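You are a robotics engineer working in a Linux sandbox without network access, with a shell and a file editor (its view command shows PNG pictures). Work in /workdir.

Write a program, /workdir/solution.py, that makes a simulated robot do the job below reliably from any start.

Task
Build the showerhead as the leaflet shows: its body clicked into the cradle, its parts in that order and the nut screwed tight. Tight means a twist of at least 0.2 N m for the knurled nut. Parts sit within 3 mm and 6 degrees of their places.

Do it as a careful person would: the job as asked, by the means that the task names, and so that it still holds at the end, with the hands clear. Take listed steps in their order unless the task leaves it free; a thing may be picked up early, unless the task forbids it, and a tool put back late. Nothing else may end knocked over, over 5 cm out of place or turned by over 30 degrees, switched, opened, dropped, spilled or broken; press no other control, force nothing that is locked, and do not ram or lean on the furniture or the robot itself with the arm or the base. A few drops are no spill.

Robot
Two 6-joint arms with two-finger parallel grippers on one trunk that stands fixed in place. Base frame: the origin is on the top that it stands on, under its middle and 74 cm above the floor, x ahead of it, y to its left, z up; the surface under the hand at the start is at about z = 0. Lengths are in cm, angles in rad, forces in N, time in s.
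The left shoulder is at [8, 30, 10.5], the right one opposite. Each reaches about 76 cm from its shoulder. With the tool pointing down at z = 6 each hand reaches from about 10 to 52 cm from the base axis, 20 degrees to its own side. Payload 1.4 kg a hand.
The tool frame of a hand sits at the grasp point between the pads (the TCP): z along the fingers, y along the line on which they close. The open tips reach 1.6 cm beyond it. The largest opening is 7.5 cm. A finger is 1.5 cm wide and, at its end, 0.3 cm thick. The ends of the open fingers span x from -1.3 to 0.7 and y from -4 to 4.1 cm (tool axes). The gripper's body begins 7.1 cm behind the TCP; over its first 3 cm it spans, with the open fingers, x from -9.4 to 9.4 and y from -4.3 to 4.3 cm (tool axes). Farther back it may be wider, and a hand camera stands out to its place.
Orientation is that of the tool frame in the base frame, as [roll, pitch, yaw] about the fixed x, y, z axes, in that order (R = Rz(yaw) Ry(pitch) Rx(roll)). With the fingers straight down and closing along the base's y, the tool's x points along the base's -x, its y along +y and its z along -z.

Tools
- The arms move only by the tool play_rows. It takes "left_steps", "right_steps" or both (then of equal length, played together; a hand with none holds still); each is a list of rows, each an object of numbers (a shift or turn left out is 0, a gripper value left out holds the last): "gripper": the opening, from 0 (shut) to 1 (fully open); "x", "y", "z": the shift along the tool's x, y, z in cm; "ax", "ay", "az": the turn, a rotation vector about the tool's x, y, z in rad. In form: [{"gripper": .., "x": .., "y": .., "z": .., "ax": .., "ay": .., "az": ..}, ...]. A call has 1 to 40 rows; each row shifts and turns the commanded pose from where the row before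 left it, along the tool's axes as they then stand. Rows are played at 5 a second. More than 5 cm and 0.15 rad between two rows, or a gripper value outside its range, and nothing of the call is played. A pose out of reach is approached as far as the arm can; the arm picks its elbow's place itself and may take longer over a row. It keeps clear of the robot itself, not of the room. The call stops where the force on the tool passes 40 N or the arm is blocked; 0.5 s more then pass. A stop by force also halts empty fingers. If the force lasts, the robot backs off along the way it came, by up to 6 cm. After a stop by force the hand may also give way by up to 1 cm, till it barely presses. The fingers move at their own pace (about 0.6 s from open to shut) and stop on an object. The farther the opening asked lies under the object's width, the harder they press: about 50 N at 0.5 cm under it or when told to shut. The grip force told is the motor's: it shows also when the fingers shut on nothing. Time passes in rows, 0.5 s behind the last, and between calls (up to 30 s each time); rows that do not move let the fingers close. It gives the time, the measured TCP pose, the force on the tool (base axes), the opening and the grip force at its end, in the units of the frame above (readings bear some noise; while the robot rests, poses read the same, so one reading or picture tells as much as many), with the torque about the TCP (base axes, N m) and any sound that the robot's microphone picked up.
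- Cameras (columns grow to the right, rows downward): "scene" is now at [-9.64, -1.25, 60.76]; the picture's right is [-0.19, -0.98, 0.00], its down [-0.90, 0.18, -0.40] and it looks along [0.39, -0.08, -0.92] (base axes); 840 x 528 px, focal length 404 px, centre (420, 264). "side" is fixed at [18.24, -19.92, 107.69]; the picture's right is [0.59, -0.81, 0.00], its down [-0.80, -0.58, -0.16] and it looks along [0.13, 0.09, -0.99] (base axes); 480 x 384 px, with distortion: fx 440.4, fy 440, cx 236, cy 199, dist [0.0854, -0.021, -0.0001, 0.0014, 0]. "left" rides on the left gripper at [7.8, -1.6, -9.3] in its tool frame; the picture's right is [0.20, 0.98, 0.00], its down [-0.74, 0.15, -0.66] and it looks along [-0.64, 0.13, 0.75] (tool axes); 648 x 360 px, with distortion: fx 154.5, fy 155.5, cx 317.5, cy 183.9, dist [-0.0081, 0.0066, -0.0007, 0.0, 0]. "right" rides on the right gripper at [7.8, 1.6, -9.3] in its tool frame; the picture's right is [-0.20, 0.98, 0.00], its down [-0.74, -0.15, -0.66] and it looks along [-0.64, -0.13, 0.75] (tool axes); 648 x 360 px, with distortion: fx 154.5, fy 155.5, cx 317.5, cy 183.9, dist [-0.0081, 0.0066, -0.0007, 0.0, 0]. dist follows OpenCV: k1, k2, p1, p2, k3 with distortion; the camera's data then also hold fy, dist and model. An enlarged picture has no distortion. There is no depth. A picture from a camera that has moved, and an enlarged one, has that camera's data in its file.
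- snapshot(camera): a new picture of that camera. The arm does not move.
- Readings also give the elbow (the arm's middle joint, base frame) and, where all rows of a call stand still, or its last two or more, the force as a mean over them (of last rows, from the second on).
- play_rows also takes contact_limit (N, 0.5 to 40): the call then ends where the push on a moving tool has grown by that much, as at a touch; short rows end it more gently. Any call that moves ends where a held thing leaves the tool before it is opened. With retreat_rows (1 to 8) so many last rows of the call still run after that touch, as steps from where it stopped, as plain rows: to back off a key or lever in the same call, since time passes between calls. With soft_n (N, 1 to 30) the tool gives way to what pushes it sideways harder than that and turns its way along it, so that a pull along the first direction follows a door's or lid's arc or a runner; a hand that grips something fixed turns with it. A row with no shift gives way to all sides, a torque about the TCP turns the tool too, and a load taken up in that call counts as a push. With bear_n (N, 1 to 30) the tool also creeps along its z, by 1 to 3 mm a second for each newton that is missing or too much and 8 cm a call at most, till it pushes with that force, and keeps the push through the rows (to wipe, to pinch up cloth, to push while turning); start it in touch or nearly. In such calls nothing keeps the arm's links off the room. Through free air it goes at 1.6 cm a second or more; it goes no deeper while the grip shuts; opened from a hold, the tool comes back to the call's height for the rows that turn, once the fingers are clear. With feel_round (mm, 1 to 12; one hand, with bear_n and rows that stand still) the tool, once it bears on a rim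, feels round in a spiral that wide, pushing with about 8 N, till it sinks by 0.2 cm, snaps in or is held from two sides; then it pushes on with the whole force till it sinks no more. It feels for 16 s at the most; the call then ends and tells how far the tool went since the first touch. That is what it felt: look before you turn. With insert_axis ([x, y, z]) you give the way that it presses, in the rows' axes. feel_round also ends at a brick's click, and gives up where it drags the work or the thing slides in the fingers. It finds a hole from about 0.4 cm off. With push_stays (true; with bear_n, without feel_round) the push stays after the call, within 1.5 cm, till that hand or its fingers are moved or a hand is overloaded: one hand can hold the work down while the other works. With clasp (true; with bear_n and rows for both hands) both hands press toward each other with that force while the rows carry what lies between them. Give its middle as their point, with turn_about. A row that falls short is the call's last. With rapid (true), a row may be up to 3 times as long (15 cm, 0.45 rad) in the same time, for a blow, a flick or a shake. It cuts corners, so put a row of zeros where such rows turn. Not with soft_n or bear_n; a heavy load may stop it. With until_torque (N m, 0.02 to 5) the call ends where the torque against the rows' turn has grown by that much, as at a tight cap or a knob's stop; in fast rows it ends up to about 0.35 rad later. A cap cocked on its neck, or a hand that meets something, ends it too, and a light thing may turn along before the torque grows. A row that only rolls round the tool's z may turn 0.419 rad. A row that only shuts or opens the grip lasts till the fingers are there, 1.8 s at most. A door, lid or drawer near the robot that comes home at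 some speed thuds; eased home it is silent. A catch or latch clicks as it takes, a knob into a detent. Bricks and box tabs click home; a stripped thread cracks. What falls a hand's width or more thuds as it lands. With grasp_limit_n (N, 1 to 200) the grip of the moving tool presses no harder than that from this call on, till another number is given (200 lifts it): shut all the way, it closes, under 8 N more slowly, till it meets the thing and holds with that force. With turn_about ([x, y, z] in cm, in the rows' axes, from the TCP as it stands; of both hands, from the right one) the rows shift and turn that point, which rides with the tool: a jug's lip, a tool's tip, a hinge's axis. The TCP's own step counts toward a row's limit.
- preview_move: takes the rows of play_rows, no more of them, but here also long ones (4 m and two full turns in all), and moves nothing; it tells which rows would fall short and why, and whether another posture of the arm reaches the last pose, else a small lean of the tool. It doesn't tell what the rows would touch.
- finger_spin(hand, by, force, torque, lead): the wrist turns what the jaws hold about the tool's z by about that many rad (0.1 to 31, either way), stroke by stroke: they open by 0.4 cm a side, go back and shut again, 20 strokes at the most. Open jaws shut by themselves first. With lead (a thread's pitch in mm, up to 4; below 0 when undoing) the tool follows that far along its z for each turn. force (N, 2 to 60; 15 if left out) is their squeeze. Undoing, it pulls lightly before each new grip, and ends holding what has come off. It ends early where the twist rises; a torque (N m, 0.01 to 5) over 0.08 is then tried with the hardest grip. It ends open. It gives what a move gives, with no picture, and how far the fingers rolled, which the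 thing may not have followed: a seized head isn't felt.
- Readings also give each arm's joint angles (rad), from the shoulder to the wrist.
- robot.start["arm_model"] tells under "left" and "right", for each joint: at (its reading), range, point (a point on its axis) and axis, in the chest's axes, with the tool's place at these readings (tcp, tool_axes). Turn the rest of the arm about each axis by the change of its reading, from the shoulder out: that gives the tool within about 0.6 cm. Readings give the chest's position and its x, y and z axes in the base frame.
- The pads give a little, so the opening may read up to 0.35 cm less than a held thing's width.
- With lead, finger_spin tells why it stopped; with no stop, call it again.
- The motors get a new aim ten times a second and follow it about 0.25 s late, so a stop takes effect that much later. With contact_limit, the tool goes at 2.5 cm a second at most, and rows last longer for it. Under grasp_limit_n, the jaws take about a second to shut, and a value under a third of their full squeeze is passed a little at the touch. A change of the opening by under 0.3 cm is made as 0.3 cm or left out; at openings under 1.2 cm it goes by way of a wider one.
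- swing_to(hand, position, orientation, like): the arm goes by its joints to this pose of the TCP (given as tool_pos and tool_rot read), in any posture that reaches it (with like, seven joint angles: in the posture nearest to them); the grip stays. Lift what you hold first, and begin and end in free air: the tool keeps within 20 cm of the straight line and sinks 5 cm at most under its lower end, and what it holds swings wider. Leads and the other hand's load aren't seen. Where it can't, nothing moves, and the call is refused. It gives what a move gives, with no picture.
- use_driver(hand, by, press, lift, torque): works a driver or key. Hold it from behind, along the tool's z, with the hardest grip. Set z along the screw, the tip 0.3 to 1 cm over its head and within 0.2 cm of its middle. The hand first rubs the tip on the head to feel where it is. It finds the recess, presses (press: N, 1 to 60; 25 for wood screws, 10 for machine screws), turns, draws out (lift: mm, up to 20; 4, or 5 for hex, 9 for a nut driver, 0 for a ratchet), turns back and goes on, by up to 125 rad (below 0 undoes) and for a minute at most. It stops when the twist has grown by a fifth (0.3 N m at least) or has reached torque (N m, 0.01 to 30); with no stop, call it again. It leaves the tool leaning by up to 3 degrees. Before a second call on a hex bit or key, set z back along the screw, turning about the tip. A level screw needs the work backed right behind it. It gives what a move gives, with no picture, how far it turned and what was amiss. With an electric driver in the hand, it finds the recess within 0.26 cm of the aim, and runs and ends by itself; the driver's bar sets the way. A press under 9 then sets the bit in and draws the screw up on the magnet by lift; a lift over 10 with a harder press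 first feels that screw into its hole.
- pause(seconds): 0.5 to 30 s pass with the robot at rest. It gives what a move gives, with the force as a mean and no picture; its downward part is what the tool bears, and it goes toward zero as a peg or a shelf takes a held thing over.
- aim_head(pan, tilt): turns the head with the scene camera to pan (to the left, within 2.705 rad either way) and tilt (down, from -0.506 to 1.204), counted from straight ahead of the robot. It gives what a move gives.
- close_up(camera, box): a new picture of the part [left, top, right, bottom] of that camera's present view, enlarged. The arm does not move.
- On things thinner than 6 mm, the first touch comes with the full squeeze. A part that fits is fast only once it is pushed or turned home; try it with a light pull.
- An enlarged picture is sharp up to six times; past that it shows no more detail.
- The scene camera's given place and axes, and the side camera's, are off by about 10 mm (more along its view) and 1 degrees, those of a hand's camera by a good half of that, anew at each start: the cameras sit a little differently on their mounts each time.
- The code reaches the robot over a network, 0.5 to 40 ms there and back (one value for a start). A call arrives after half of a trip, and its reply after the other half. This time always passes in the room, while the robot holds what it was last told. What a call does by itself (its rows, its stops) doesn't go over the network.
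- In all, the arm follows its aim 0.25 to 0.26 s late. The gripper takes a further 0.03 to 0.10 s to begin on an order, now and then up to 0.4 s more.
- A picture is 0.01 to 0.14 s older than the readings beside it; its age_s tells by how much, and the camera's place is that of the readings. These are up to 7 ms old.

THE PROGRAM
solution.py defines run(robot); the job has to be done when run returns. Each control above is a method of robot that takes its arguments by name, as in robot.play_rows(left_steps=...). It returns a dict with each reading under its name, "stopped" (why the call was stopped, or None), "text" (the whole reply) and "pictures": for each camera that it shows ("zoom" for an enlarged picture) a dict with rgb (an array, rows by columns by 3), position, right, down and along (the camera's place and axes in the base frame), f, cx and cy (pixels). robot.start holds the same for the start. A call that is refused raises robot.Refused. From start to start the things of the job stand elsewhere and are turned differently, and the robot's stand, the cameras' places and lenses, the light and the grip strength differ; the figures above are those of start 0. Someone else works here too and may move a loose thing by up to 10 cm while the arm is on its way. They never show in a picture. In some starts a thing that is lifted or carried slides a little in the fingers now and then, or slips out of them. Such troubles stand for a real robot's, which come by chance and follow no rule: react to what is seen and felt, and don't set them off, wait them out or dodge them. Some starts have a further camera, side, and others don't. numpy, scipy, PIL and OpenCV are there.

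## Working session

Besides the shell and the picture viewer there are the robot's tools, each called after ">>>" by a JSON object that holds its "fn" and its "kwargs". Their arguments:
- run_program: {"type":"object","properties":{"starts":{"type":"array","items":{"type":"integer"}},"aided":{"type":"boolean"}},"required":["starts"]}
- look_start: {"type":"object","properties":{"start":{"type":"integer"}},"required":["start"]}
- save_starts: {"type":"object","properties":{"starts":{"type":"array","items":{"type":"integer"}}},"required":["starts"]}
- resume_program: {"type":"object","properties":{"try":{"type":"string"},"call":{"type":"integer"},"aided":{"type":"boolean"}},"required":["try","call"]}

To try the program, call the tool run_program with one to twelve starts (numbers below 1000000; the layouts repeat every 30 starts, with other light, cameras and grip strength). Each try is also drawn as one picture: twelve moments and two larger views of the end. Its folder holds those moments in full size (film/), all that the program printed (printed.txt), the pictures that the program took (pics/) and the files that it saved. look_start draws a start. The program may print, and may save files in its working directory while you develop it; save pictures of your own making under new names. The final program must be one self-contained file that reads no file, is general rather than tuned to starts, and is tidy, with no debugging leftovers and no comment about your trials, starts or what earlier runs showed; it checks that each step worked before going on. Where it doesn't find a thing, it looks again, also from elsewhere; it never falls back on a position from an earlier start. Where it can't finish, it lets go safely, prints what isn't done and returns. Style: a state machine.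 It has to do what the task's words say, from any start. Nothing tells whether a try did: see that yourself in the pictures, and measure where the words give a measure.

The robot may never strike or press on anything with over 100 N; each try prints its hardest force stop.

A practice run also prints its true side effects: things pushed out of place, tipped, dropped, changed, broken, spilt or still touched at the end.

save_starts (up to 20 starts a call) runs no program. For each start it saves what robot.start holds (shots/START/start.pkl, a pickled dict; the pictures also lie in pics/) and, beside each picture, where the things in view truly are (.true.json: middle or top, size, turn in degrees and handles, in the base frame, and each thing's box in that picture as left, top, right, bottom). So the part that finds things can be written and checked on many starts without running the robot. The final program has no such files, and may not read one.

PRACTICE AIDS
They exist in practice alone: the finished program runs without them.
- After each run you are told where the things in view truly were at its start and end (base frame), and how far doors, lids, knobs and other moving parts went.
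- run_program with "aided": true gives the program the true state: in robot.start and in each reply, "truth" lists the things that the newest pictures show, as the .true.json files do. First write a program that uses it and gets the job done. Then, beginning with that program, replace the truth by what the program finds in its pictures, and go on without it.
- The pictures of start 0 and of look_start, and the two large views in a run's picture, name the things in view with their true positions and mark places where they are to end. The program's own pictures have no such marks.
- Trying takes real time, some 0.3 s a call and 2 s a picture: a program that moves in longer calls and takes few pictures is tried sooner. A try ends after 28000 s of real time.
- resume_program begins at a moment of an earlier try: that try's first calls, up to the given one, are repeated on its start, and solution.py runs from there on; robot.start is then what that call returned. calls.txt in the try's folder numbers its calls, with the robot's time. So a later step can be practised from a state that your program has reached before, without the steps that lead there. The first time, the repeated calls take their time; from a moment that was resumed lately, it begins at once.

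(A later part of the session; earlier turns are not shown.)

View /workdir/tmp/odd.png

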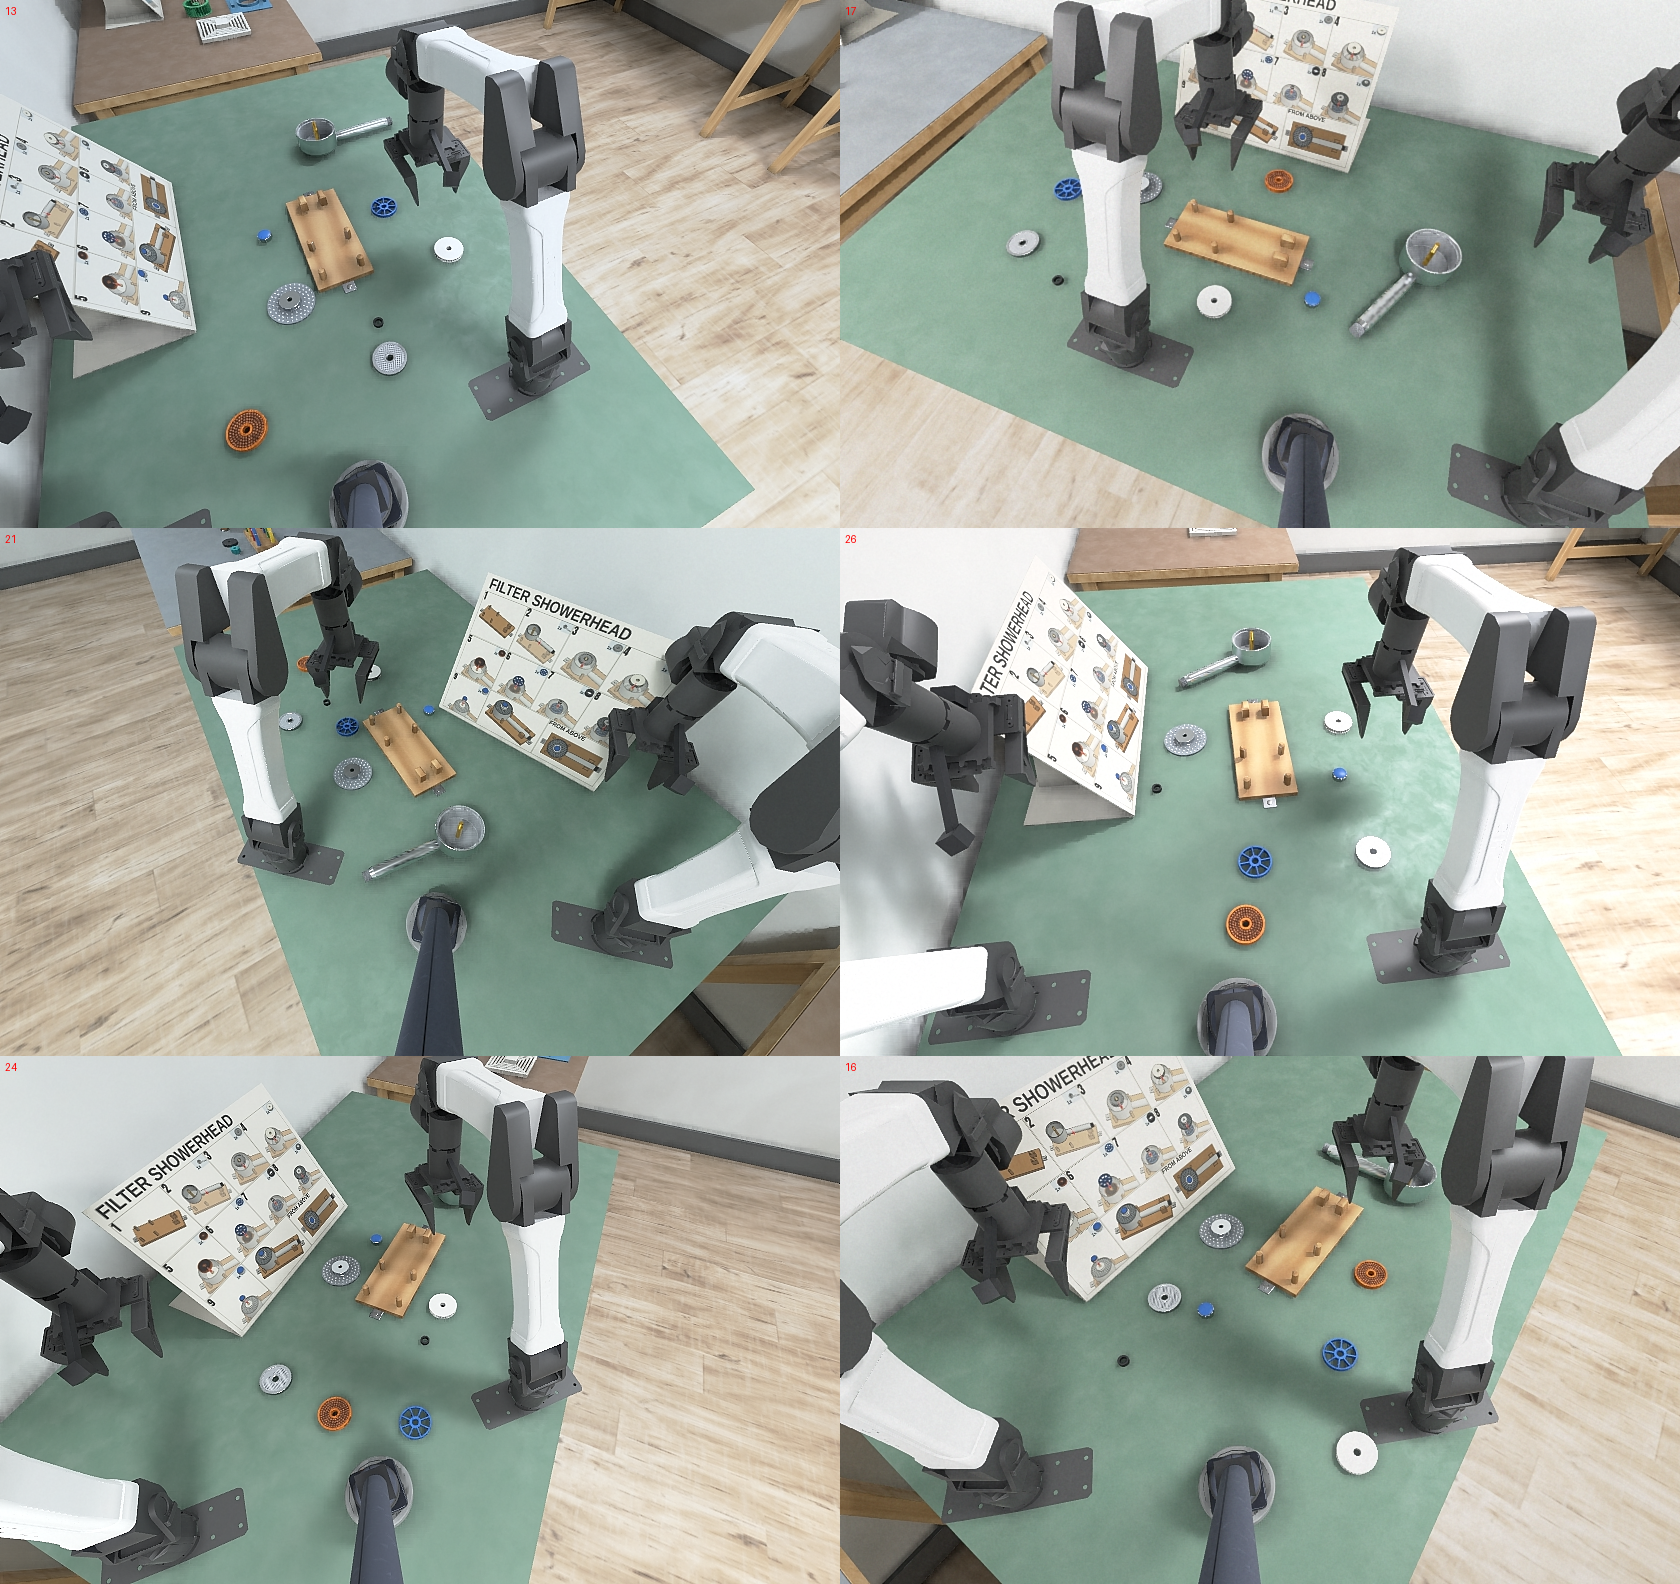

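```bash
cd /workdir; cat > solution.py <<'E'
import numpy as np
def run(robot):
    r=robot.aim_head(pan=-0.05,tilt=0.7)
    print(r['text']); print(list(r.keys())); print(list(r['pictures']))
    p=r['pictures']['scene']
    def px(P):
        d=np.array(P)-p['position']; z=d@p['along']
        return p['cx']+p['f']*(d@p['right'])/z, p['cy']+p['f']*(d@p['down'])/z
    u,v=px([65.5,-6.9,13.3])
    r=robot.close_up(camera='scene',box=[int(u-110),int(v-75),int(u+110),int(v+75)])
    print(r['text']); print({k:(x if k!='rgb' else x.shape) for k,x in r['pictures']['zoom'].items()})
    for du,dv in [(-50,-30),(50,-30),(-50,30),(50,30)]:
        robot.close_up(camera='scene',box=[int(u+du-65),int(v+dv-42),int(u+du+65),int(v+dv+42)])
    r=robot.aim_head(pan=0.0,tilt=1.0)
    p=r['pictures']['scene']
    for P,w in [([32,0,2],70),([39.4,-31.3,3],70),([46.2,10.9,1],40),([41.8,-4.7,1],25),([22.6,4.3,0],25),([15.3,-0.2,0],30),([6.5,16.2,0],30),([54.2,22.1,0],30)]:
        u,v=px(P)
        r=robot.close_up(camera='scene',box=[int(u-w),int(v-w*.63),int(u+w),int(v+w*.63)])
        print({k:(x if k!='rgb' else x.shape) for k,x in r['pictures']['zoom'].items()})
    print(robot.start.get('truth'))
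    print([a for a in dir(robot) if not a.startswith('_')])
E
```

```text
(no output)
```

>>> {"fn": "run_program", "kwargs": {"starts": [1], "aided": true}}

```text
start 1: the program crashed; ended at 1 s after 1 calls; force stops 0; side effects: none; picture: runs/004_start1/film.png
truly, at the start (base frame, cm): mesh strainer middle [6.5, 16.2, 0.4], turned -173.0 degrees; pleated filter middle [54.2, 22.1, 0.5], turned -55.0 degrees; bead cartridge middle [15.3, -0.2, 0.5], turned -121.0 degrees; spray rotor middle [48.8, 32.8, 0.4], turned 5.0 degrees; spindle seal middle [22.6, 4.3, 0.4], turned 35.0 degrees; spray plate middle [46.2, 10.9, 0.8], turned -170.0 degrees; showerhead body middle [39.4, -31.3, 3.5], turned -145.0 degrees; knurled nut middle [41.8, -4.7, 0.7], turned 174.0 degrees; showerhead leaflet middle [65.5, -6.9, 13.3], turned -88.0 degrees
truly, at the end (base frame, cm): mesh strainer middle [6.5, 16.2, 0.4], turned -173.0 degrees; pleated filter middle [54.2, 22.1, 0.5], turned -55.0 degrees; bead cartridge middle [15.3, -0.2, 0.5], turned -121.0 degrees; spray rotor middle [48.8, 32.8, 0.4], turned 5.0 degrees; spindle seal middle [22.6, 4.3, 0.4], turned 35.0 degrees; spray plate middle [46.2, 10.9, 0.8], turned -170.0 degrees; showerhead body middle [39.4, -31.3, 3.5], turned -145.0 degrees; knurled nut middle [41.8, -4.7, 0.7], turned 174.0 degrees; showerhead leaflet middle [65.5, -6.9, 13.3], turned -88.0 degrees
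clock: 1.3
left_tool_pos: [39.81, 29.35, 11.34]
left_tool_rot: [-3.128, -0.007, -3.138]
left_force: [-0.2, -0.3, -0.3]
left_wrist_torque: [-0.02, 0.02, 0.01]
left_gripper_width: 7.49
left_grip_force: 0.0
left_joint angles: [0.01, 0.438, 0.0, 1.337, 1.374, 1.557, 0.014]
left_elbow: [19.19, 29.8, 34.41]
right_tool_pos: [39.76, -29.34, 12.18]
right_tool_rot: [3.126, -0.019, 3.138]
right_force: [-0.6, -0.4, -0.1]
right_wrist_torque: [0.02, 0.02, 0.0]
right_gripper_width: 7.49
right_grip_force: 0.0
right_joint angles: [0.01, 0.449, 0.0, 1.288, 1.422, 1.555, 0.014]
right_elbow: [19.49, -29.89, 34.29]
chest position: [-0.0, -0.01, 10.49]
chest axes: [[1.0, 0.0, 0.0], [0.0, 1.0, 0.0], [0.0, 0.0, 1.0]]
head pan, tilt: [-0.051, 0.702]
['stopped', 'text', 'clock', 'left_tool_pos', 'left_tool_rot', 'left_force', 'left_wrist_torque', 'left_gripper_width', 'left_grip_force', 'left_joint angles', 'left_elbow', 'right_tool_pos', 'right_tool_rot', 'right_force', 'right_wrist_torque', 'right_gripper_width', 'right_grip_force', 'right_joint angles', 'right_elbow', 'chest position', 'chest axes', 'head pan, tilt', 'truth', 'pictures']
[]
Traceback (most recent call last):
  File "solution.py", line 5, in run
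    p=r['pictures']['scene']
      ~~~~~~~~~~~~~^^^^^^^^^
KeyError: 'scene'
```

```bash
cd /workdir; python3 - <<'E'
s=open('solution.py').read()
s=s.replace("r=robot.aim_head(pan=-0.05,tilt=0.7)\n    print(r['text']); print(list(r.keys())); print(list(r['pictures']))","robot.aim_head(pan=-0.05,tilt=0.7); r=robot.snapshot(camera='scene'); print(r['text'],list(r))")
s=s.replace("r=robot.aim_head(pan=0.0,tilt=1.0)","robot.aim_head(pan=0.0,tilt=1.0); r=robot.snapshot(camera='scene')")
s=s.replace("    print(robot.start.get('truth'))\n","")
s=s.replace("        print({k:(x if k!='rgb' else x.shape) for k,x in r['pictures']['zoom'].items()})\n","")
open('solution.py','w').write(s)
E
```

```text
(no output)
```

>>> {"fn": "run_program", "kwargs": {"starts": [1], "aided": true}}

```text
start 1: the program ran to its end; ended at 3 s after 17 calls; force stops 0; side effects: none; picture: runs/005_start1/film.png
truly, at the start (base frame, cm): mesh strainer middle [6.5, 16.2, 0.4], turned -173.0 degrees; pleated filter middle [54.2, 22.1, 0.5], turned -55.0 degrees; bead cartridge middle [15.3, -0.2, 0.5], turned -121.0 degrees; spray rotor middle [48.8, 32.8, 0.4], turned 5.0 degrees; spindle seal middle [22.6, 4.3, 0.4], turned 35.0 degrees; spray plate middle [46.2, 10.9, 0.8], turned -170.0 degrees; showerhead body middle [39.4, -31.3, 3.5], turned -145.0 degrees; knurled nut middle [41.8, -4.7, 0.7], turned 174.0 degrees; showerhead leaflet middle [65.5, -6.9, 13.3], turned -88.0 degrees
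truly, at the end (base frame, cm): mesh strainer middle [6.5, 16.2, 0.4], turned -173.0 degrees; pleated filter middle [54.2, 22.1, 0.5], turned -55.0 degrees; bead cartridge middle [15.3, -0.2, 0.5], turned -121.0 degrees; spray rotor middle [48.8, 32.8, 0.4], turned 5.0 degrees; spindle seal middle [22.6, 4.3, 0.4], turned 35.0 degrees; spray plate middle [46.2, 10.9, 0.8], turned -170.0 degrees; showerhead body middle [39.4, -31.3, 3.5], turned -145.0 degrees; knurled nut middle [41.8, -4.7, 0.7], turned 174.0 degrees; showerhead leaflet middle [65.5, -6.9, 13.3], turned -88.0 degrees
taken ['stopped', 'text', 'taken', 'truth', 'pictures']
3.52 times; it has an f, cx and cy of its own
{'position': array([-6.37, -0.5 , 64.53]), 'right': array([-0.0515, -0.9987,  0.    ]), 'down': array([-0.6441,  0.0332, -0.7642]), 'along': array([ 0.7632, -0.0393, -0.645 ]), 'f': 1249.7, 'cx': 384.8, 'cy': 369.6, 'age_s': 0.101, 'rgb': (528, 840, 3)}
['Refused', 'start']
```

```bash
cd /workdir; ls runs/005_start1 runs/005_start1/*; cat runs/005_start1/calls.txt; python3 - <<'E'
from PIL import Image
import glob
f=sorted(glob.glob('runs/005_start1/pics/*zoom*.png'))
print([(x,Image.open(x).size) for x in f])
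im=Image.new('RGB',(1680,1056))
for i,x in enumerate(f[1:5]): im.paste(Image.open(x),((i%2)*840,(i//2)*528))
im.save('tmp/leaf.png')
im=Image.new('RGB',(1680,1056+528))
for i,x in enumerate(f[5:8]): im.paste(Image.open(x),((i%2)*840,(i//2)*528))
for i,x in enumerate(f[8:]): im.paste(Image.open(x).resize((420,264)),((i%4)*420,1056+(i//4)*264))
im.save('tmp/parts.png')
E
```

```text
runs/005_start1/calls.txt
runs/005_start1/film.png
runs/005_start1/printed.txt
runs/005_start1/solution.py

runs/005_start1:
calls.txt
film
film.png
pics
printed.txt
solution.py

runs/005_start1/film:
00_0s.png
01_0s.png
02_1s.png
03_1s.png
04_1s.png
05_1s.png
06_3s.png
07_3s.png
08_3s.png
09_3s.png
10_3s.png
11_3s.png

runs/005_start1/pics:
000_left.json
000_left.png
000_right.json
000_right.png
000_scene.json
000_scene.png
000_side.json
000_side.png
002_scene.json
002_scene.png
003_zoom.json
003_zoom.png
004_zoom.json
004_zoom.png
005_zoom.json
005_zoom.png
006_zoom.json
006_zoom.png
007_zoom.json
007_zoom.png
009_scene.json
009_scene.png
010_zoom.json
010_zoom.png
011_zoom.json
011_zoom.png
012_zoom.json
012_zoom.png
013_zoom.json
013_zoom.png
014_zoom.json
014_zoom.png
015_zoom.json
015_zoom.png
016_zoom.json
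016_zoom.png
017_zoom.json
017_zoom.png
1 1.3 s aim_head
2 1.3 s snapshot
3 1.4 s close_up
4 1.4 s close_up
5 1.5 s close_up
6 1.5 s close_up
7 1.6 s close_up
8 2.8 s aim_head
9 2.8 s snapshot
10 2.9 s close_up
11 2.9 s close_up
12 3.0 s close_up
13 3.0 s close_up
14 3.1 s close_up
15 3.1 s close_up
16 3.2 s close_up
17 3.2 s close_up
[('runs/005_start1/pics/003_zoom.png', (840, 528)), ('runs/005_start1/pics/004_zoom.png', (840, 528)), ('runs/005_start1/pics/005_zoom.png', (840, 528)), ('runs/005_start1/pics/006_zoom.png', (840, 528)), ('runs/005_start1/pics/007_zoom.png', (840, 528)), ('runs/005_start1/pics/010_zoom.png', (840, 528)), ('runs/005_start1/pics/011_zoom.png', (840, 528)), ('runs/005_start1/pics/012_zoom.png', (840, 528)), ('runs/005_start1/pics/013_zoom.png', (840, 528)), ('runs/005_start1/pics/014_zoom.png', (840, 528)), ('runs/005_start1/pics/015_zoom.png', (840, 528)), ('runs/005_start1/pics/016_zoom.png', (840, 528)), ('runs/005_start1/pics/017_zoom.png', (840, 528))]
```

View /workdir/tmp/leaf.png

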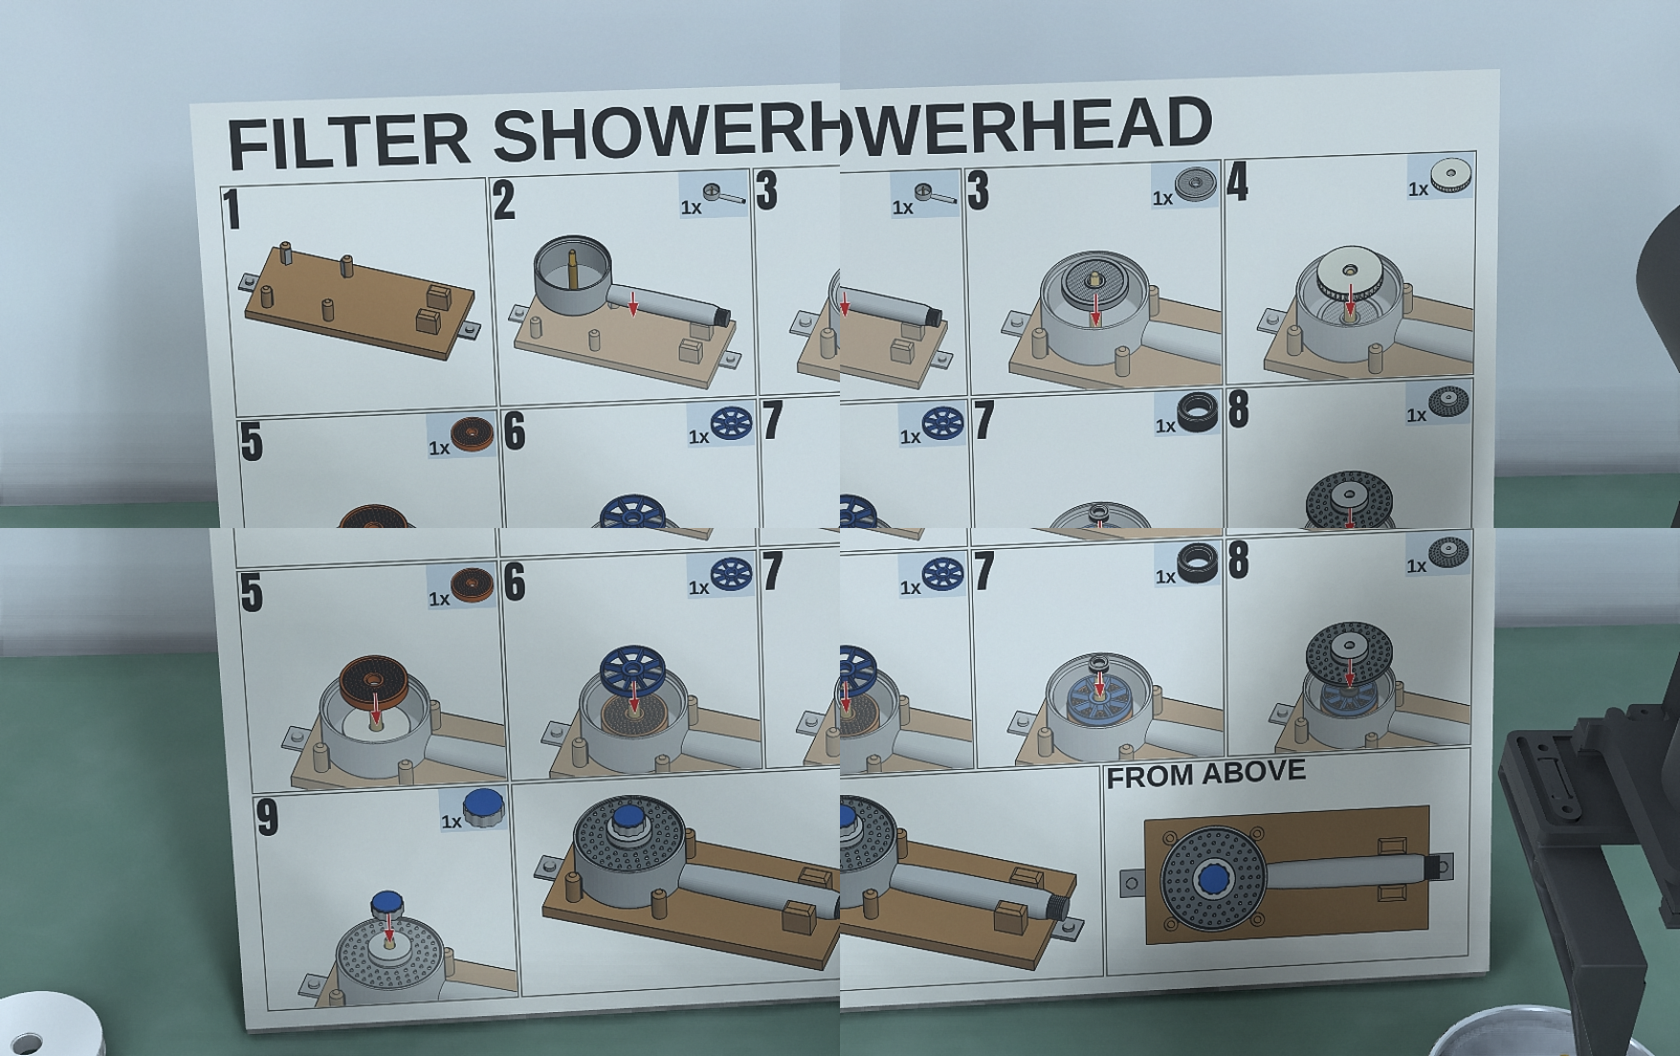

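View /workdir/tmp/parts.png

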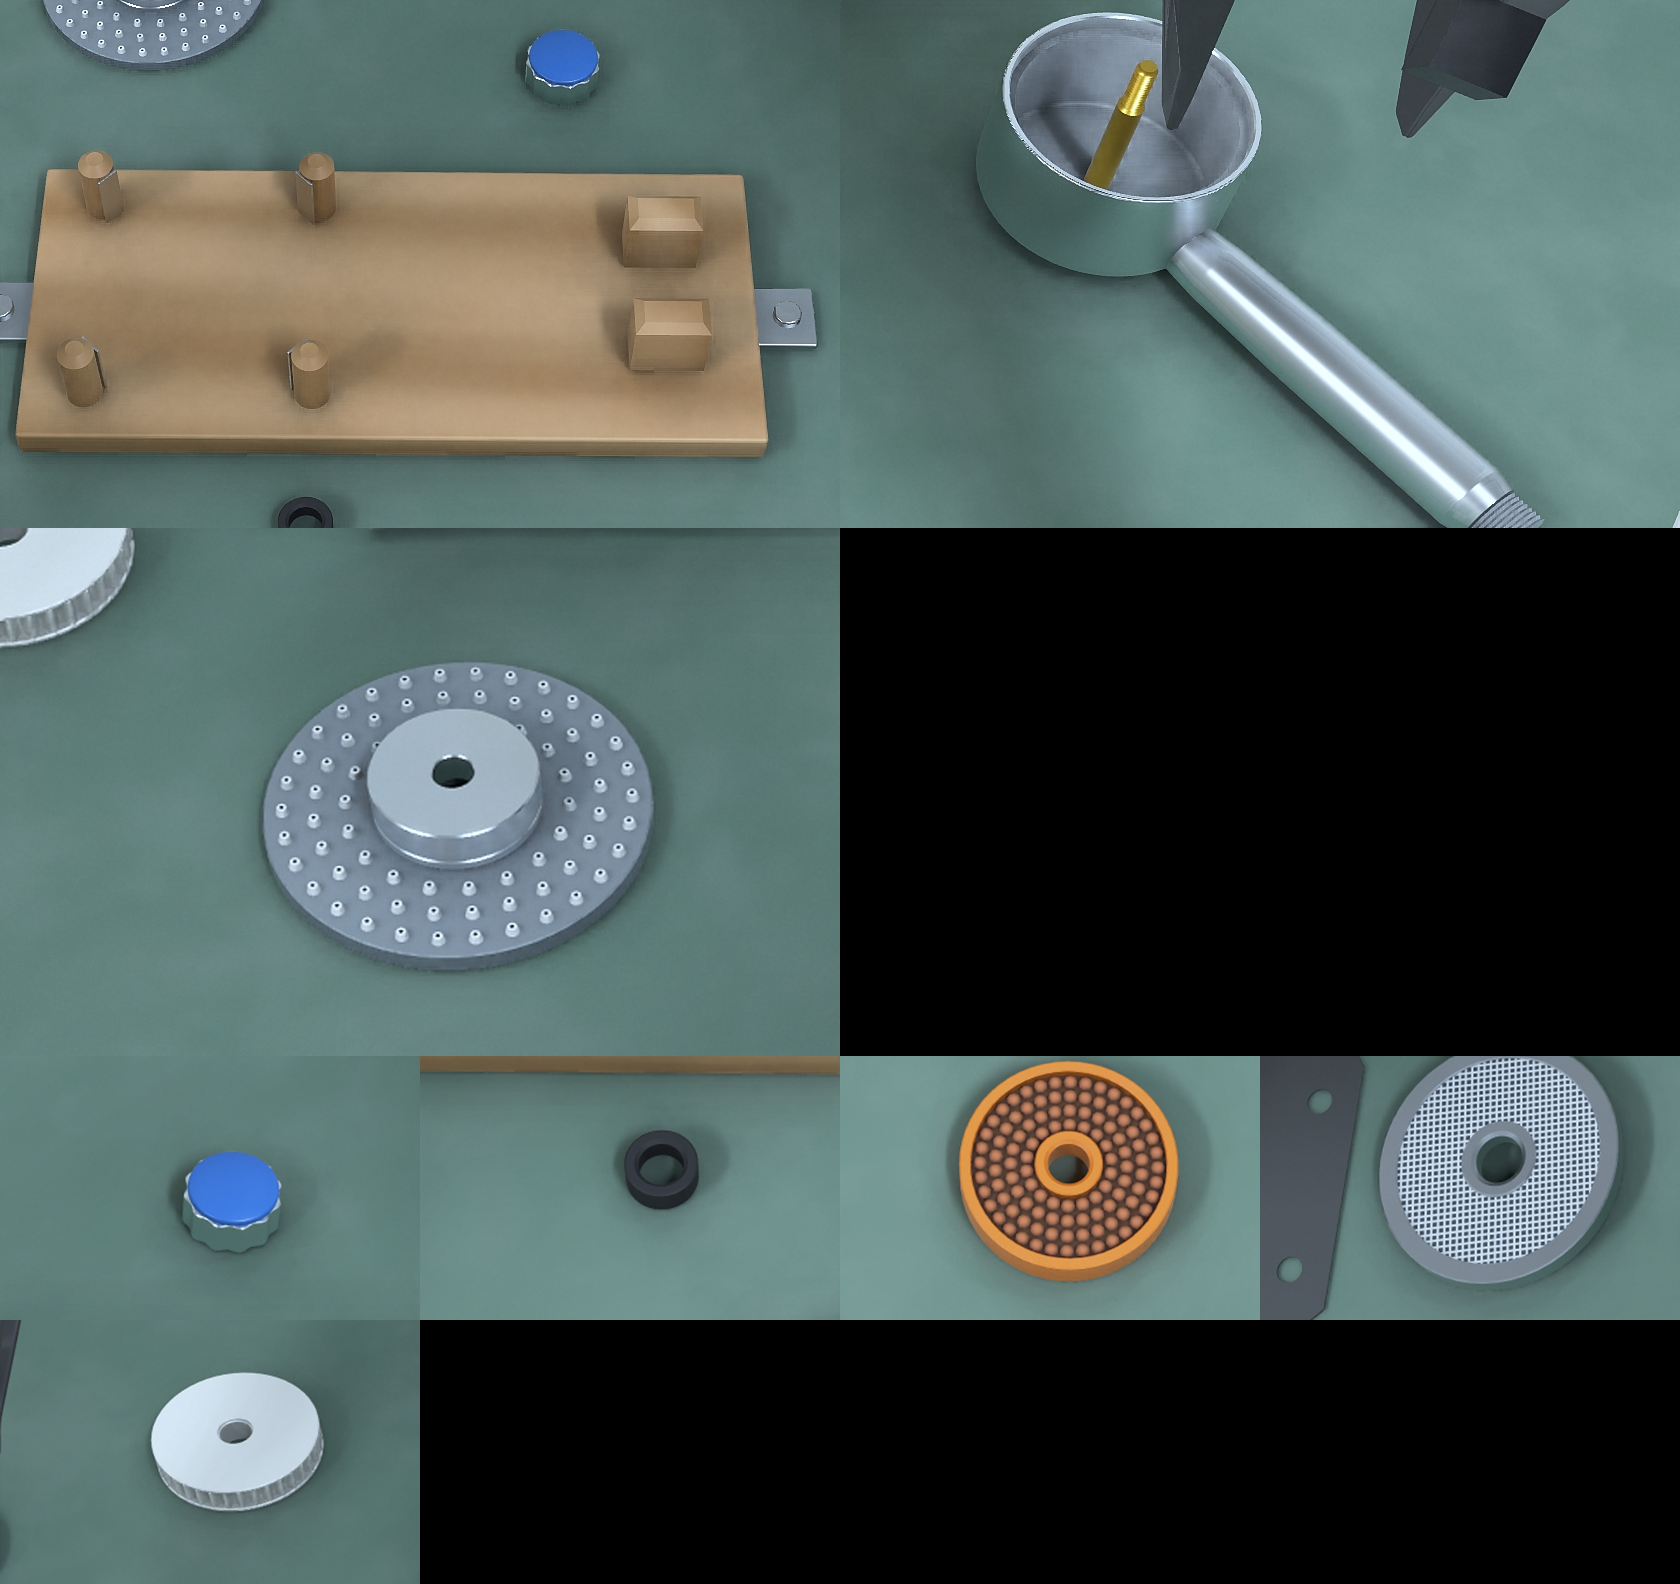

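View /workdir/runs/005_start1/film.png

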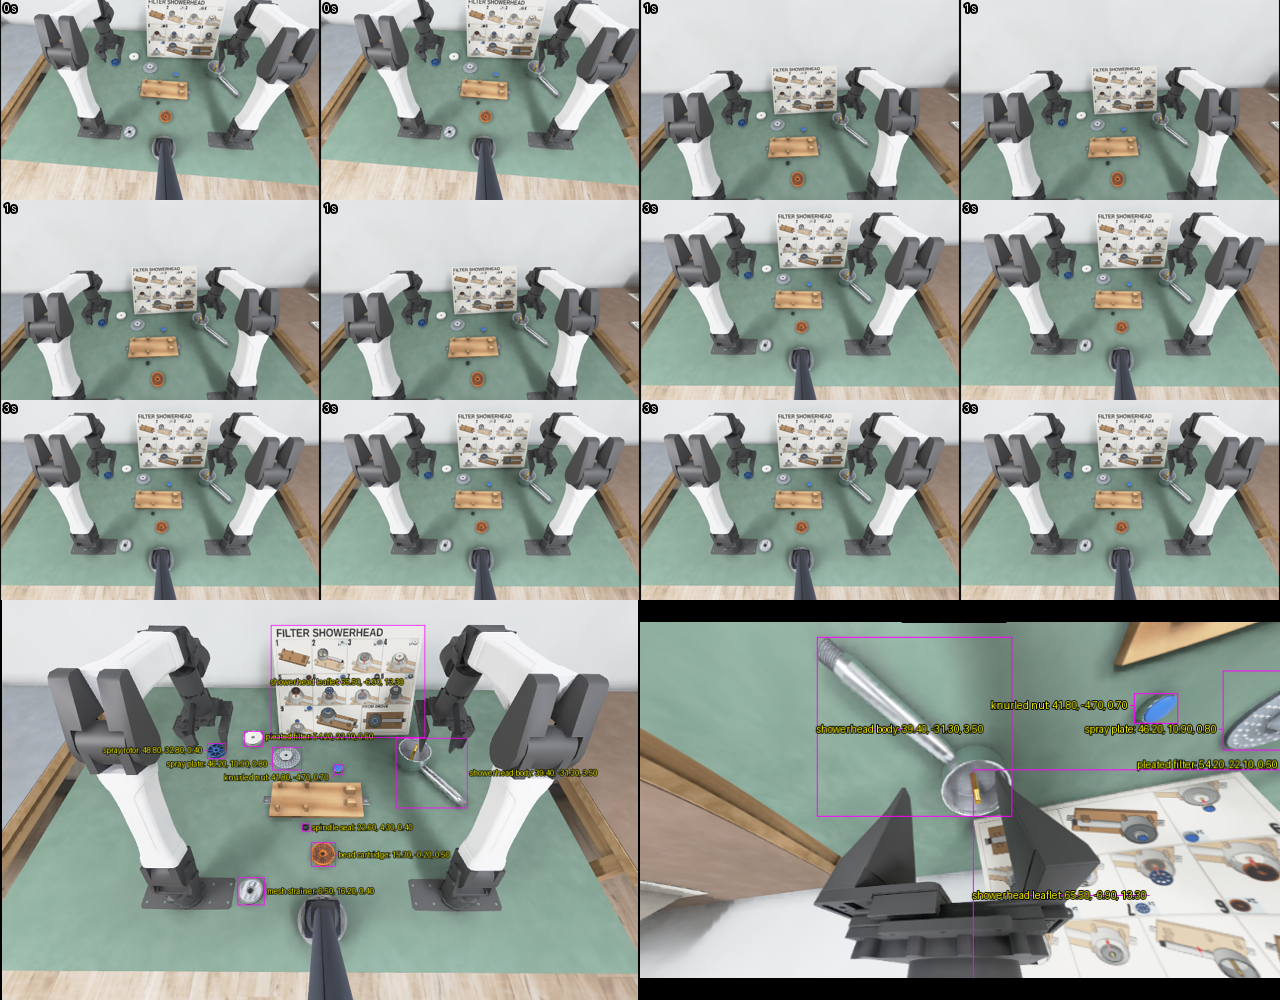

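```bash
cd /workdir; python3 - <<'E'
import pickle,numpy as np
np.set_printoptions(precision=3,suppress=True)
from scipy.spatial.transform import Rotation as Ro
# reduce every start's arm model to its zero pose, to see whether it is the same arm
for s in [0,1,2,13,21]:
    d=pickle.load(open(f'shots/{s}/start.pkl','rb'))
    for h in ['left','right']:
        m=d['arm_model'][h]
        P=np.array(m['point']);A=np.array(m['axis']);q=np.array(m['at']);t=np.array(m['tcp']);R=np.array(m['tool_axes']).T
        q0=np.array([0,0,0,np.pi/2,np.pi/2,np.pi/2,0])
        for j in range(7):
            if j==2: continue
            Q=Ro.from_rotvec(A[j]/np.linalg.norm(A[j])*(q0[j]-q[j])).as_matrix()
            c=P[j].copy()
            P[j+1:]=(P[j+1:]-c)@Q.T+c; A[j+1:]=A[j+1:]@Q.T; t=Q@(t-c)+c; R=Q@R
        if s<2: print(s,h,P[[0,1,3,4,5,6]].tolist().__repr__() if 0 else np.round(P[[0,1,3,4,5,6]],2).tolist(),np.round(A[[0,1,3,4,5,6]],3).tolist())
        print(s,h,t,R.T.ravel(),d['chest position'])
        p=d['pictures'][h]; Rt=Ro.from_euler('xyz',d[h+'_tool_rot']).as_matrix()
        print('   cam in tool',Rt.T@(p['position']-d[h+'_tool_pos']),Rt.T@p['right'],Rt.T@p['along'])
E
```

```text
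0 left [[6.0, 30.0, -4.09], [8.0, 30.0, 0.0], [8.0, 29.99, 26.41], [32.5, 30.0, 32.4], [36.45, 30.0, 25.0], [32.5, 30.0, 21.47]] [[0.0, 0.0, -1.0], [-0.0, 1.0, 0.0], [-0.0, 1.0, -0.0], [-0.0, 1.0, -0.0], [1.0, 0.0, -0.0], [0.0, -0.0, 1.0]]
0 left [28.099 30.005  8.37 ] [-1. -0.  0. -0.  1.  0. -0.  0. -1.] [0.0, 0.01, 10.51]
   cam in tool [ 7.764 -1.624 -9.406] [0.202 0.979 0.002] [-0.644  0.132  0.754]
0 right [[6.0, -30.0, -4.09], [8.0, -30.0, -0.0], [8.0, -30.0, 26.41], [32.5, -29.99, 32.4], [36.45, -30.0, 25.01], [32.5, -30.0, 21.47]] [[0.0, 0.0, 1.0], [0.0, 1.0, 0.0], [0.0, 1.0, 0.0], [0.0, 1.0, 0.0], [-1.0, -0.0, 0.0], [-0.0, 0.0, -1.0]]
0 right [ 28.098 -30.004   8.377] [-1.  0.  0.  0.  1.  0. -0.  0. -1.] [0.0, 0.01, 10.51]
   cam in tool [ 7.715  1.567 -9.407] [-0.202  0.979  0.   ] [-0.644 -0.133  0.753]
1 left [[6.0, 30.0, -4.09], [8.0, 30.0, 0.0], [8.0, 30.0, 26.41], [32.49, 30.0, 32.4], [36.45, 30.0, 25.0], [32.5, 30.0, 21.47]] [[0.0, 0.0, -1.0], [-0.0, 1.0, 0.0], [-0.0, 1.0, -0.0], [-0.0, 1.0, 0.0], [1.0, 0.0, 0.0], [-0.0, 0.0, 1.0]]
1 left [28.098 29.997  8.375] [-1. -0. -0. -0.  1. -0.  0. -0. -1.] [-0.0, -0.01, 10.49]
   cam in tool [ 7.772 -1.621 -9.408] [0.203 0.979 0.002] [-0.642  0.132  0.755]
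1 right [[6.0, -30.0, -4.09], [8.0, -30.0, 0.0], [8.0, -30.0, 26.41], [32.49, -30.0, 32.41], [36.45, -30.0, 25.0], [32.5, -30.01, 21.48]] [[0.0, 0.0, 1.0], [0.0, 1.0, 0.0], [0.0, 1.0, -0.0], [0.0, 1.0, -0.0], [-1.0, 0.0, -0.0], [0.0, -0.0, -1.0]]
1 right [ 28.101 -30.002   8.379] [-1.  0. -0.  0.  1. -0.  0. -0. -1.] [-0.0, -0.01, 10.49]
   cam in tool [ 7.759  1.574 -9.401] [-0.202  0.979  0.001] [-0.643 -0.134  0.754]
2 left [28.102 29.999  8.376] [-1.  0. -0.  0.  1. -0.  0. -0. -1.] [-0.0, 0.0, 10.48]
   cam in tool [ 7.707 -1.592 -9.405] [0.204 0.979 0.001] [-0.642  0.133  0.755]
2 right [ 28.096 -29.997   8.374] [-1.  0.  0.  0.  1.  0.  0. -0. -1.] [-0.0, 0.0, 10.48]
   cam in tool [ 7.698  1.642 -9.386] [-0.202  0.979  0.   ] [-0.642 -0.133  0.755]
13 left [28.101 30.003  8.368] [-1. -0.  0. -0.  1.  0. -0.  0. -1.] [0.0, -0.0, 10.5]
   cam in tool [ 7.737 -1.534 -9.433] [0.203 0.979 0.002] [-0.643  0.132  0.755]
13 right [ 28.096 -29.995   8.376] [-1. -0.  0. -0.  1. -0.  0.  0. -1.] [0.0, -0.0, 10.5]
   cam in tool [ 7.799  1.618 -9.389] [-0.202  0.979  0.001] [-0.644 -0.134  0.753]
21 left [28.103 29.997  8.377] [-1.  0. -0. -0.  1.  0.  0.  0. -1.] [0.01, 0.02, 10.5]
   cam in tool [ 7.704 -1.585 -9.387] [0.203 0.979 0.001] [-0.643  0.133  0.755]
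21 right [ 28.096 -30.002   8.376] [-1. -0.  0. -0.  1.  0. -0.  0. -1.] [0.01, 0.02, 10.5]
   cam in tool [ 7.315  1.591 -8.885] [-0.204  0.979  0.002] [-0.643 -0.135  0.754]
```

```bash
cd /workdir; cat > dev/kin0.py <<'E'
import numpy as np, pickle, time
from scipy.spatial.transform import Rotation
PI=np.pi
def rot(v): return Rotation.from_rotvec(np.asarray(v,float)).as_matrix()
def rotvec(R): return Rotation.from_matrix(R).as_rotvec()
def rx(a):
    c,s=np.cos(a),np.sin(a); return np.array([[1,0,0],[0,c,-s],[0,s,c]])
def ry(a):
    c,s=np.cos(a),np.sin(a); return np.array([[c,0,s],[0,1,0],[-s,0,c]])
def rz(a):
    c,s=np.cos(a),np.sin(a); return np.array([[c,-s,0],[s,c,0],[0,0,1]])
def pose(R,p):
    T=np.eye(4);T[:3,:3]=R;T[:3,3]=p;return T
def inv(T):
    return pose(T[:3,:3].T,-T[:3,:3].T@T[:3,3])
DOWN=np.diag([-1.,1,-1])
SIDE={'left':1,'right':-1}
LO=np.array([-2.58,-1.535,0.035-PI/2,-1.535-PI/2,-1.535,-2.059]);HI=np.array([2.58,2.059,3.054-PI/2,1.535-PI/2,1.535,2.059])
def from_reading(hand,q):
    s=SIDE[hand]; return np.array([-s*q[0],q[1],q[3]-PI/2,q[4]-PI/2,s*(q[5]-PI/2),s*q[6]])
def to_reading(hand,a):
    s=SIDE[hand]; return [float(x) for x in (-s*a[0],a[1],0,a[2]+PI/2,a[3]+PI/2,s*a[4]+PI/2,s*a[5])]
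def fk(hand,a):
    R=rz(a[0]); p=np.array([6,30*SIDE[hand],10.5])+R@[2,0,0]
    R=R@ry(a[1]); p=p+R@[0,0,26.41]
    R=R@ry(a[2]); p=p+R@[24.5,0,6.0]
    R=R@ry(a[3]); p=p+R@[0,0,-7.4]
    R=R@rx(a[4])@rz(a[5])@DOWN
    return pose(R,p+R@[4.4,0,16.625])
def ik(hand,T):
    R=T[:3,:3]; w=T[:3,3]-R@[4.4,0,16.625]-[6,30*SIDE[hand],10.5]
    a1=np.arctan2(w[1],w[0]); M=rz(-a1)@R@DOWN
    a5=np.arcsin(np.clip(-M[1,2],-1,1)); ph=np.arctan2(M[0,2],M[2,2]); a6=np.arctan2(M[1,0],M[1,1])
    r=np.hypot(w[0],w[1])-2+7.4*np.sin(ph); z=w[2]+7.4*np.cos(ph)
    l1,l2=26.41,np.hypot(24.5,6); c=(r*r+z*z-l1*l1-l2*l2)/(2*l1*l2)
    if abs(c)>1: return None
    b=np.arccos(c); a2=np.arctan2(r,z)-np.arctan2(l2*np.sin(b),l1+l2*c); a3=b-np.arctan2(24.5,6)
    return np.array([a1,a2,a3,ph-a2-a3,a5,a6])
def ok(a,m=0.): return a is not None and np.all(a>LO+m) and np.all(a<HI-m)
def read_pose(r,h): return pose(Rotation.from_euler('xyz',r[h+'_tool_rot']).as_matrix(),r[h+'_tool_pos'])
def tool(p,yaw=0.,tilt=0.): return pose(rz(yaw)@ry(-tilt)@DOWN,p)
def rows_between(A,B,step=2.0,ang=0.1,n=None):
    d=B[:3,3]-A[:3,3]; w=rotvec(A[:3,:3].T@B[:3,:3])
    n=n or max(1,int(np.ceil(max(np.linalg.norm(d)/step,np.linalg.norm(w)/ang))))
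    out=[]
    for i in range(n):
        R=A[:3,:3]@rot(w*i/n); s=R.T@d/n
        out.append(dict(zip(('x','y','z','ax','ay','az'),map(float,[*s,*(w/n)]))))
    return out
class Rec:
    def __init__(s,robot): s.r=robot; s.log=[('start',{},{k:v for k,v in robot.start.items() if k!='pictures'})]; s.start=robot.start; s.Refused=robot.Refused
    def __getattr__(s,n):
        def f(**k):
            t=time.time(); r=getattr(s.r,n)(**k)
            e={a:b for a,b in r.items() if a!='pictures'}; e['cams']={c:{a:b for a,b in p.items() if a!='rgb'} for c,p in r['pictures'].items()}; e['wall']=time.time()-t
            s.log.append((n,k,e)); return r
        return f
    def save(s): pickle.dump(s.log,open('log.pkl','wb'))
E
cat > dev/e1.py <<'E'
def run(robot):
    np.set_printoptions(precision=2,suppress=True,linewidth=200)
    robot=Rec(robot); h='left'
    def show(tag,r,C):
        M=read_pose(r,h); print(tag,'t',r['clock'],'pos',M[:3,3],'err',M[:3,3]-C[:3,3],'ang',np.degrees(rotvec(M[:3,:3]@C[:3,:3].T)),'F',r[h+'_force'],r['stopped'],list(r['pictures']),round(robot.log[-1][2].get('wall',0),2))
    C=read_pose(robot.start,h); print(fk(h,from_reading(h,robot.start[h+'_joint angles']))-C, ik(h,C)-from_reading(h,robot.start[h+'_joint angles']))
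    for i in range(3):
        r=robot.play_rows(left_steps=[{}]); show('zero',r,C)
    print(r['text'])
    def go(T,tag,**k):
        nonlocal C
        r=robot.play_rows(left_steps=rows_between(C,T,**k)); C=T; show(tag,r,C); return r
    r=go(tool([30,12,13],-0.6),'go')
    print(r['text'])
    for i in range(3):
        r=robot.play_rows(left_steps=[{}]); show('zero',r,C)
    for ax in range(3):
        for sg,n in((1,6),(-1,10)):
            for i in range(n):
                T=C.copy();T[ax,3]+=0.1*sg; go(T,f'step{ax}{sg:+d}')
    T=tool([28,0,20],-0.9,0.5); a=ik(h,T); print(a,ok(a))
    r=robot.swing_to(hand=h,position=list(T[:3,3]),orientation=list(Rotation.from_matrix(T[:3,:3]).as_euler('xyz')),like=to_reading(h,a)); C=T; show('swing',r,C); print(r['text'][-300:])
    for i in range(2):
        r=robot.play_rows(left_steps=[{}]); show('zero',r,C)
    r=robot.snapshot(camera='left'); print(robot.log[-1][2]['wall'])
    r=robot.close_up(camera='left',box=[200,50,416,170]); print(robot.log[-1][2]['wall'],{k:(x if k!='rgb' else x.shape) for k,x in r['pictures']['zoom'].items()})
    r=robot.close_up(camera='left',box=[200,50,300,150]); print(robot.log[-1][2]['wall'],{k:(x if k!='rgb' else x.shape) for k,x in r['pictures']['zoom'].items()})
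    r=robot.close_up(camera='left',box=[0,0,648,360]); print(robot.log[-1][2]['wall'],{k:(x if k!='rgb' else x.shape) for k,x in r['pictures']['zoom'].items()})
    r=robot.preview_move(left_steps=[{'z':-30}]); print(r['text'])
    robot.save()
E
cat dev/kin0.py dev/e1.py > solution.py
```

```text
(no output)
```

>>> {"fn": "run_program", "kwargs": {"starts": [1], "aided": true}}

```text
start 1: the program ran to its end; ended at 45 s after 63 calls; force stops 0; side effects: none; picture: runs/006_start1/film.png
truly, at the start (base frame, cm): mesh strainer middle [6.5, 16.2, 0.4], turned -173.0 degrees; pleated filter middle [54.2, 22.1, 0.5], turned -55.0 degrees; bead cartridge middle [15.3, -0.2, 0.5], turned -121.0 degrees; spray rotor middle [48.8, 32.8, 0.4], turned 5.0 degrees; spindle seal middle [22.6, 4.3, 0.4], turned 35.0 degrees; spray plate middle [46.2, 10.9, 0.8], turned -170.0 degrees; showerhead body middle [39.4, -31.3, 3.5], turned -145.0 degrees; knurled nut middle [41.8, -4.7, 0.7], turned 174.0 degrees; showerhead leaflet middle [65.5, -6.9, 13.3], turned -88.0 degrees
truly, at the end (base frame, cm): mesh strainer middle [6.5, 16.2, 0.4], turned -173.0 degrees; pleated filter middle [54.2, 22.1, 0.5], turned -55.0 degrees; bead cartridge middle [15.3, -0.2, 0.5], turned -121.0 degrees; spray rotor middle [48.8, 32.8, 0.4], turned 5.0 degrees; spindle seal middle [22.6, 4.3, 0.4], turned 35.0 degrees; spray plate middle [46.2, 10.9, 0.8], turned -170.0 degrees; showerhead body middle [39.4, -31.3, 3.5], turned -145.0 degrees; knurled nut middle [41.8, -4.7, 0.7], turned 174.0 degrees; showerhead leaflet middle [65.5, -6.9, 13.3], turned -88.0 degrees
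-0.32] F [-0.1, 1.9, -2.2] None [] 0.83
step2-1 t 38.3 pos [29.59 11.65 13.2 ] err [-0.01  0.05  0.  ] ang [-0.43  0.65 -0.32] F [-0.7, 1.4, -1.2] None [] 0.57
step2-1 t 39.0 pos [29.62 11.64 13.21] err [0.02 0.04 0.11] ang [-0.43  0.65 -0.32] F [-0.2, 1.2, -0.4] None [] 0.57
step2-1 t 39.8 pos [29.62 11.63 13.2 ] err [0.02 0.03 0.2 ] ang [-0.43  0.65 -0.32] F [-0.5, 0.4, 0.7] None [] 0.56
step2-1 t 40.5 pos [29.62 11.63 13.2 ] err [0.02 0.03 0.3 ] ang [-0.43  0.65 -0.32] F [1.7, 0.9, 1.4] None [] 0.6
step2-1 t 41.2 pos [29.62 11.62 13.19] err [0.02 0.02 0.39] ang [-0.34  0.58 -0.32] F [2.0, -0.3, 1.8] None [] 0.6
step2-1 t 42.0 pos [29.67 11.57 13.14] err [ 0.07 -0.03  0.44] ang [-0.53  0.5  -0.32] F [2.4, -0.8, 1.6] None [] 0.6
step2-1 t 42.7 pos [29.68 11.58 13.02] err [ 0.08 -0.02  0.42] ang [-0.59  0.41 -0.32] F [2.7, -1.3, 1.8] None [] 0.78
[-0.94  0.12 -0.14 -0.48  0.02  0.04] True
swing t 43.6 pos [27.12  0.43 19.3 ] err [-0.88  0.43 -0.7 ] ang [ 1.53  2.49 -0.32] F [-2.0, 1.0, -0.7] None [] 0.8
[0.05, 0.0, 0.01]
right_gripper_width: 7.49
right_grip_force: 0.0
right_joint angles: [0.01, 0.449, 0.0, 1.288, 1.422, 1.555, 0.014]
right_elbow: [19.49, -29.89, 34.29]
chest position: [-0.0, -0.01, 10.49]
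chest axes: [[1.0, 0.0, 0.0], [0.0, 1.0, 0.0], [0.0, 0.0, 1.0]]
head pan, tilt: [0.068, 1.068]
zero t 44.4 pos [27.37  0.25 19.44] err [-0.63  0.25 -0.56] ang [ 1.09  1.75 -0.17] F [-1.9, 0.9, -2.5] None [] 0.58
zero t 45.1 pos [27.37  0.25 19.45] err [-0.63  0.25 -0.55] ang [ 1.09  1.75 -0.17] F [-0.8, 1.6, -2.2] None [] 0.6
0.6934347152709961
0.42900800704956055 {'position': array([19.22,  8.02, 24.4 ]), 'right': array([ 0.66,  0.75, -0.1 ]), 'down': array([ 0.35, -0.18,  0.92]), 'along': array([ 0.67, -0.64, -0.39]), 'f': 462.7, 'cx': 352.5, 'cy': 399.4, 'age_s': 0.085, 'rgb': (359, 648, 3)}
0.3965439796447754 {'position': array([19.22,  8.01, 24.4 ]), 'right': array([ 0.66,  0.75, -0.1 ]), 'down': array([ 0.35, -0.18,  0.92]), 'along': array([ 0.67, -0.64, -0.39]), 'f': 558.5, 'cx': 568.3, 'cy': 480.9, 'age_s': 0.102, 'rgb': (359, 648, 3)}
0.4197361469268799 {'position': array([19.22,  8.01, 24.4 ]), 'right': array([ 0.66,  0.75, -0.1 ]), 'down': array([ 0.35, -0.18,  0.92]), 'along': array([ 0.67, -0.64, -0.39]), 'f': 155.5, 'cx': 319.2, 'cy': 182.8, 'age_s': 0.109, 'rgb': (359, 648, 3)}
left hand would fall short: row 1 (row 1: joint 4 at its end (1 is at the shoulder); short by 18.7 cm and 0.0 rad; no clear posture reaches the last pose from here)
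```

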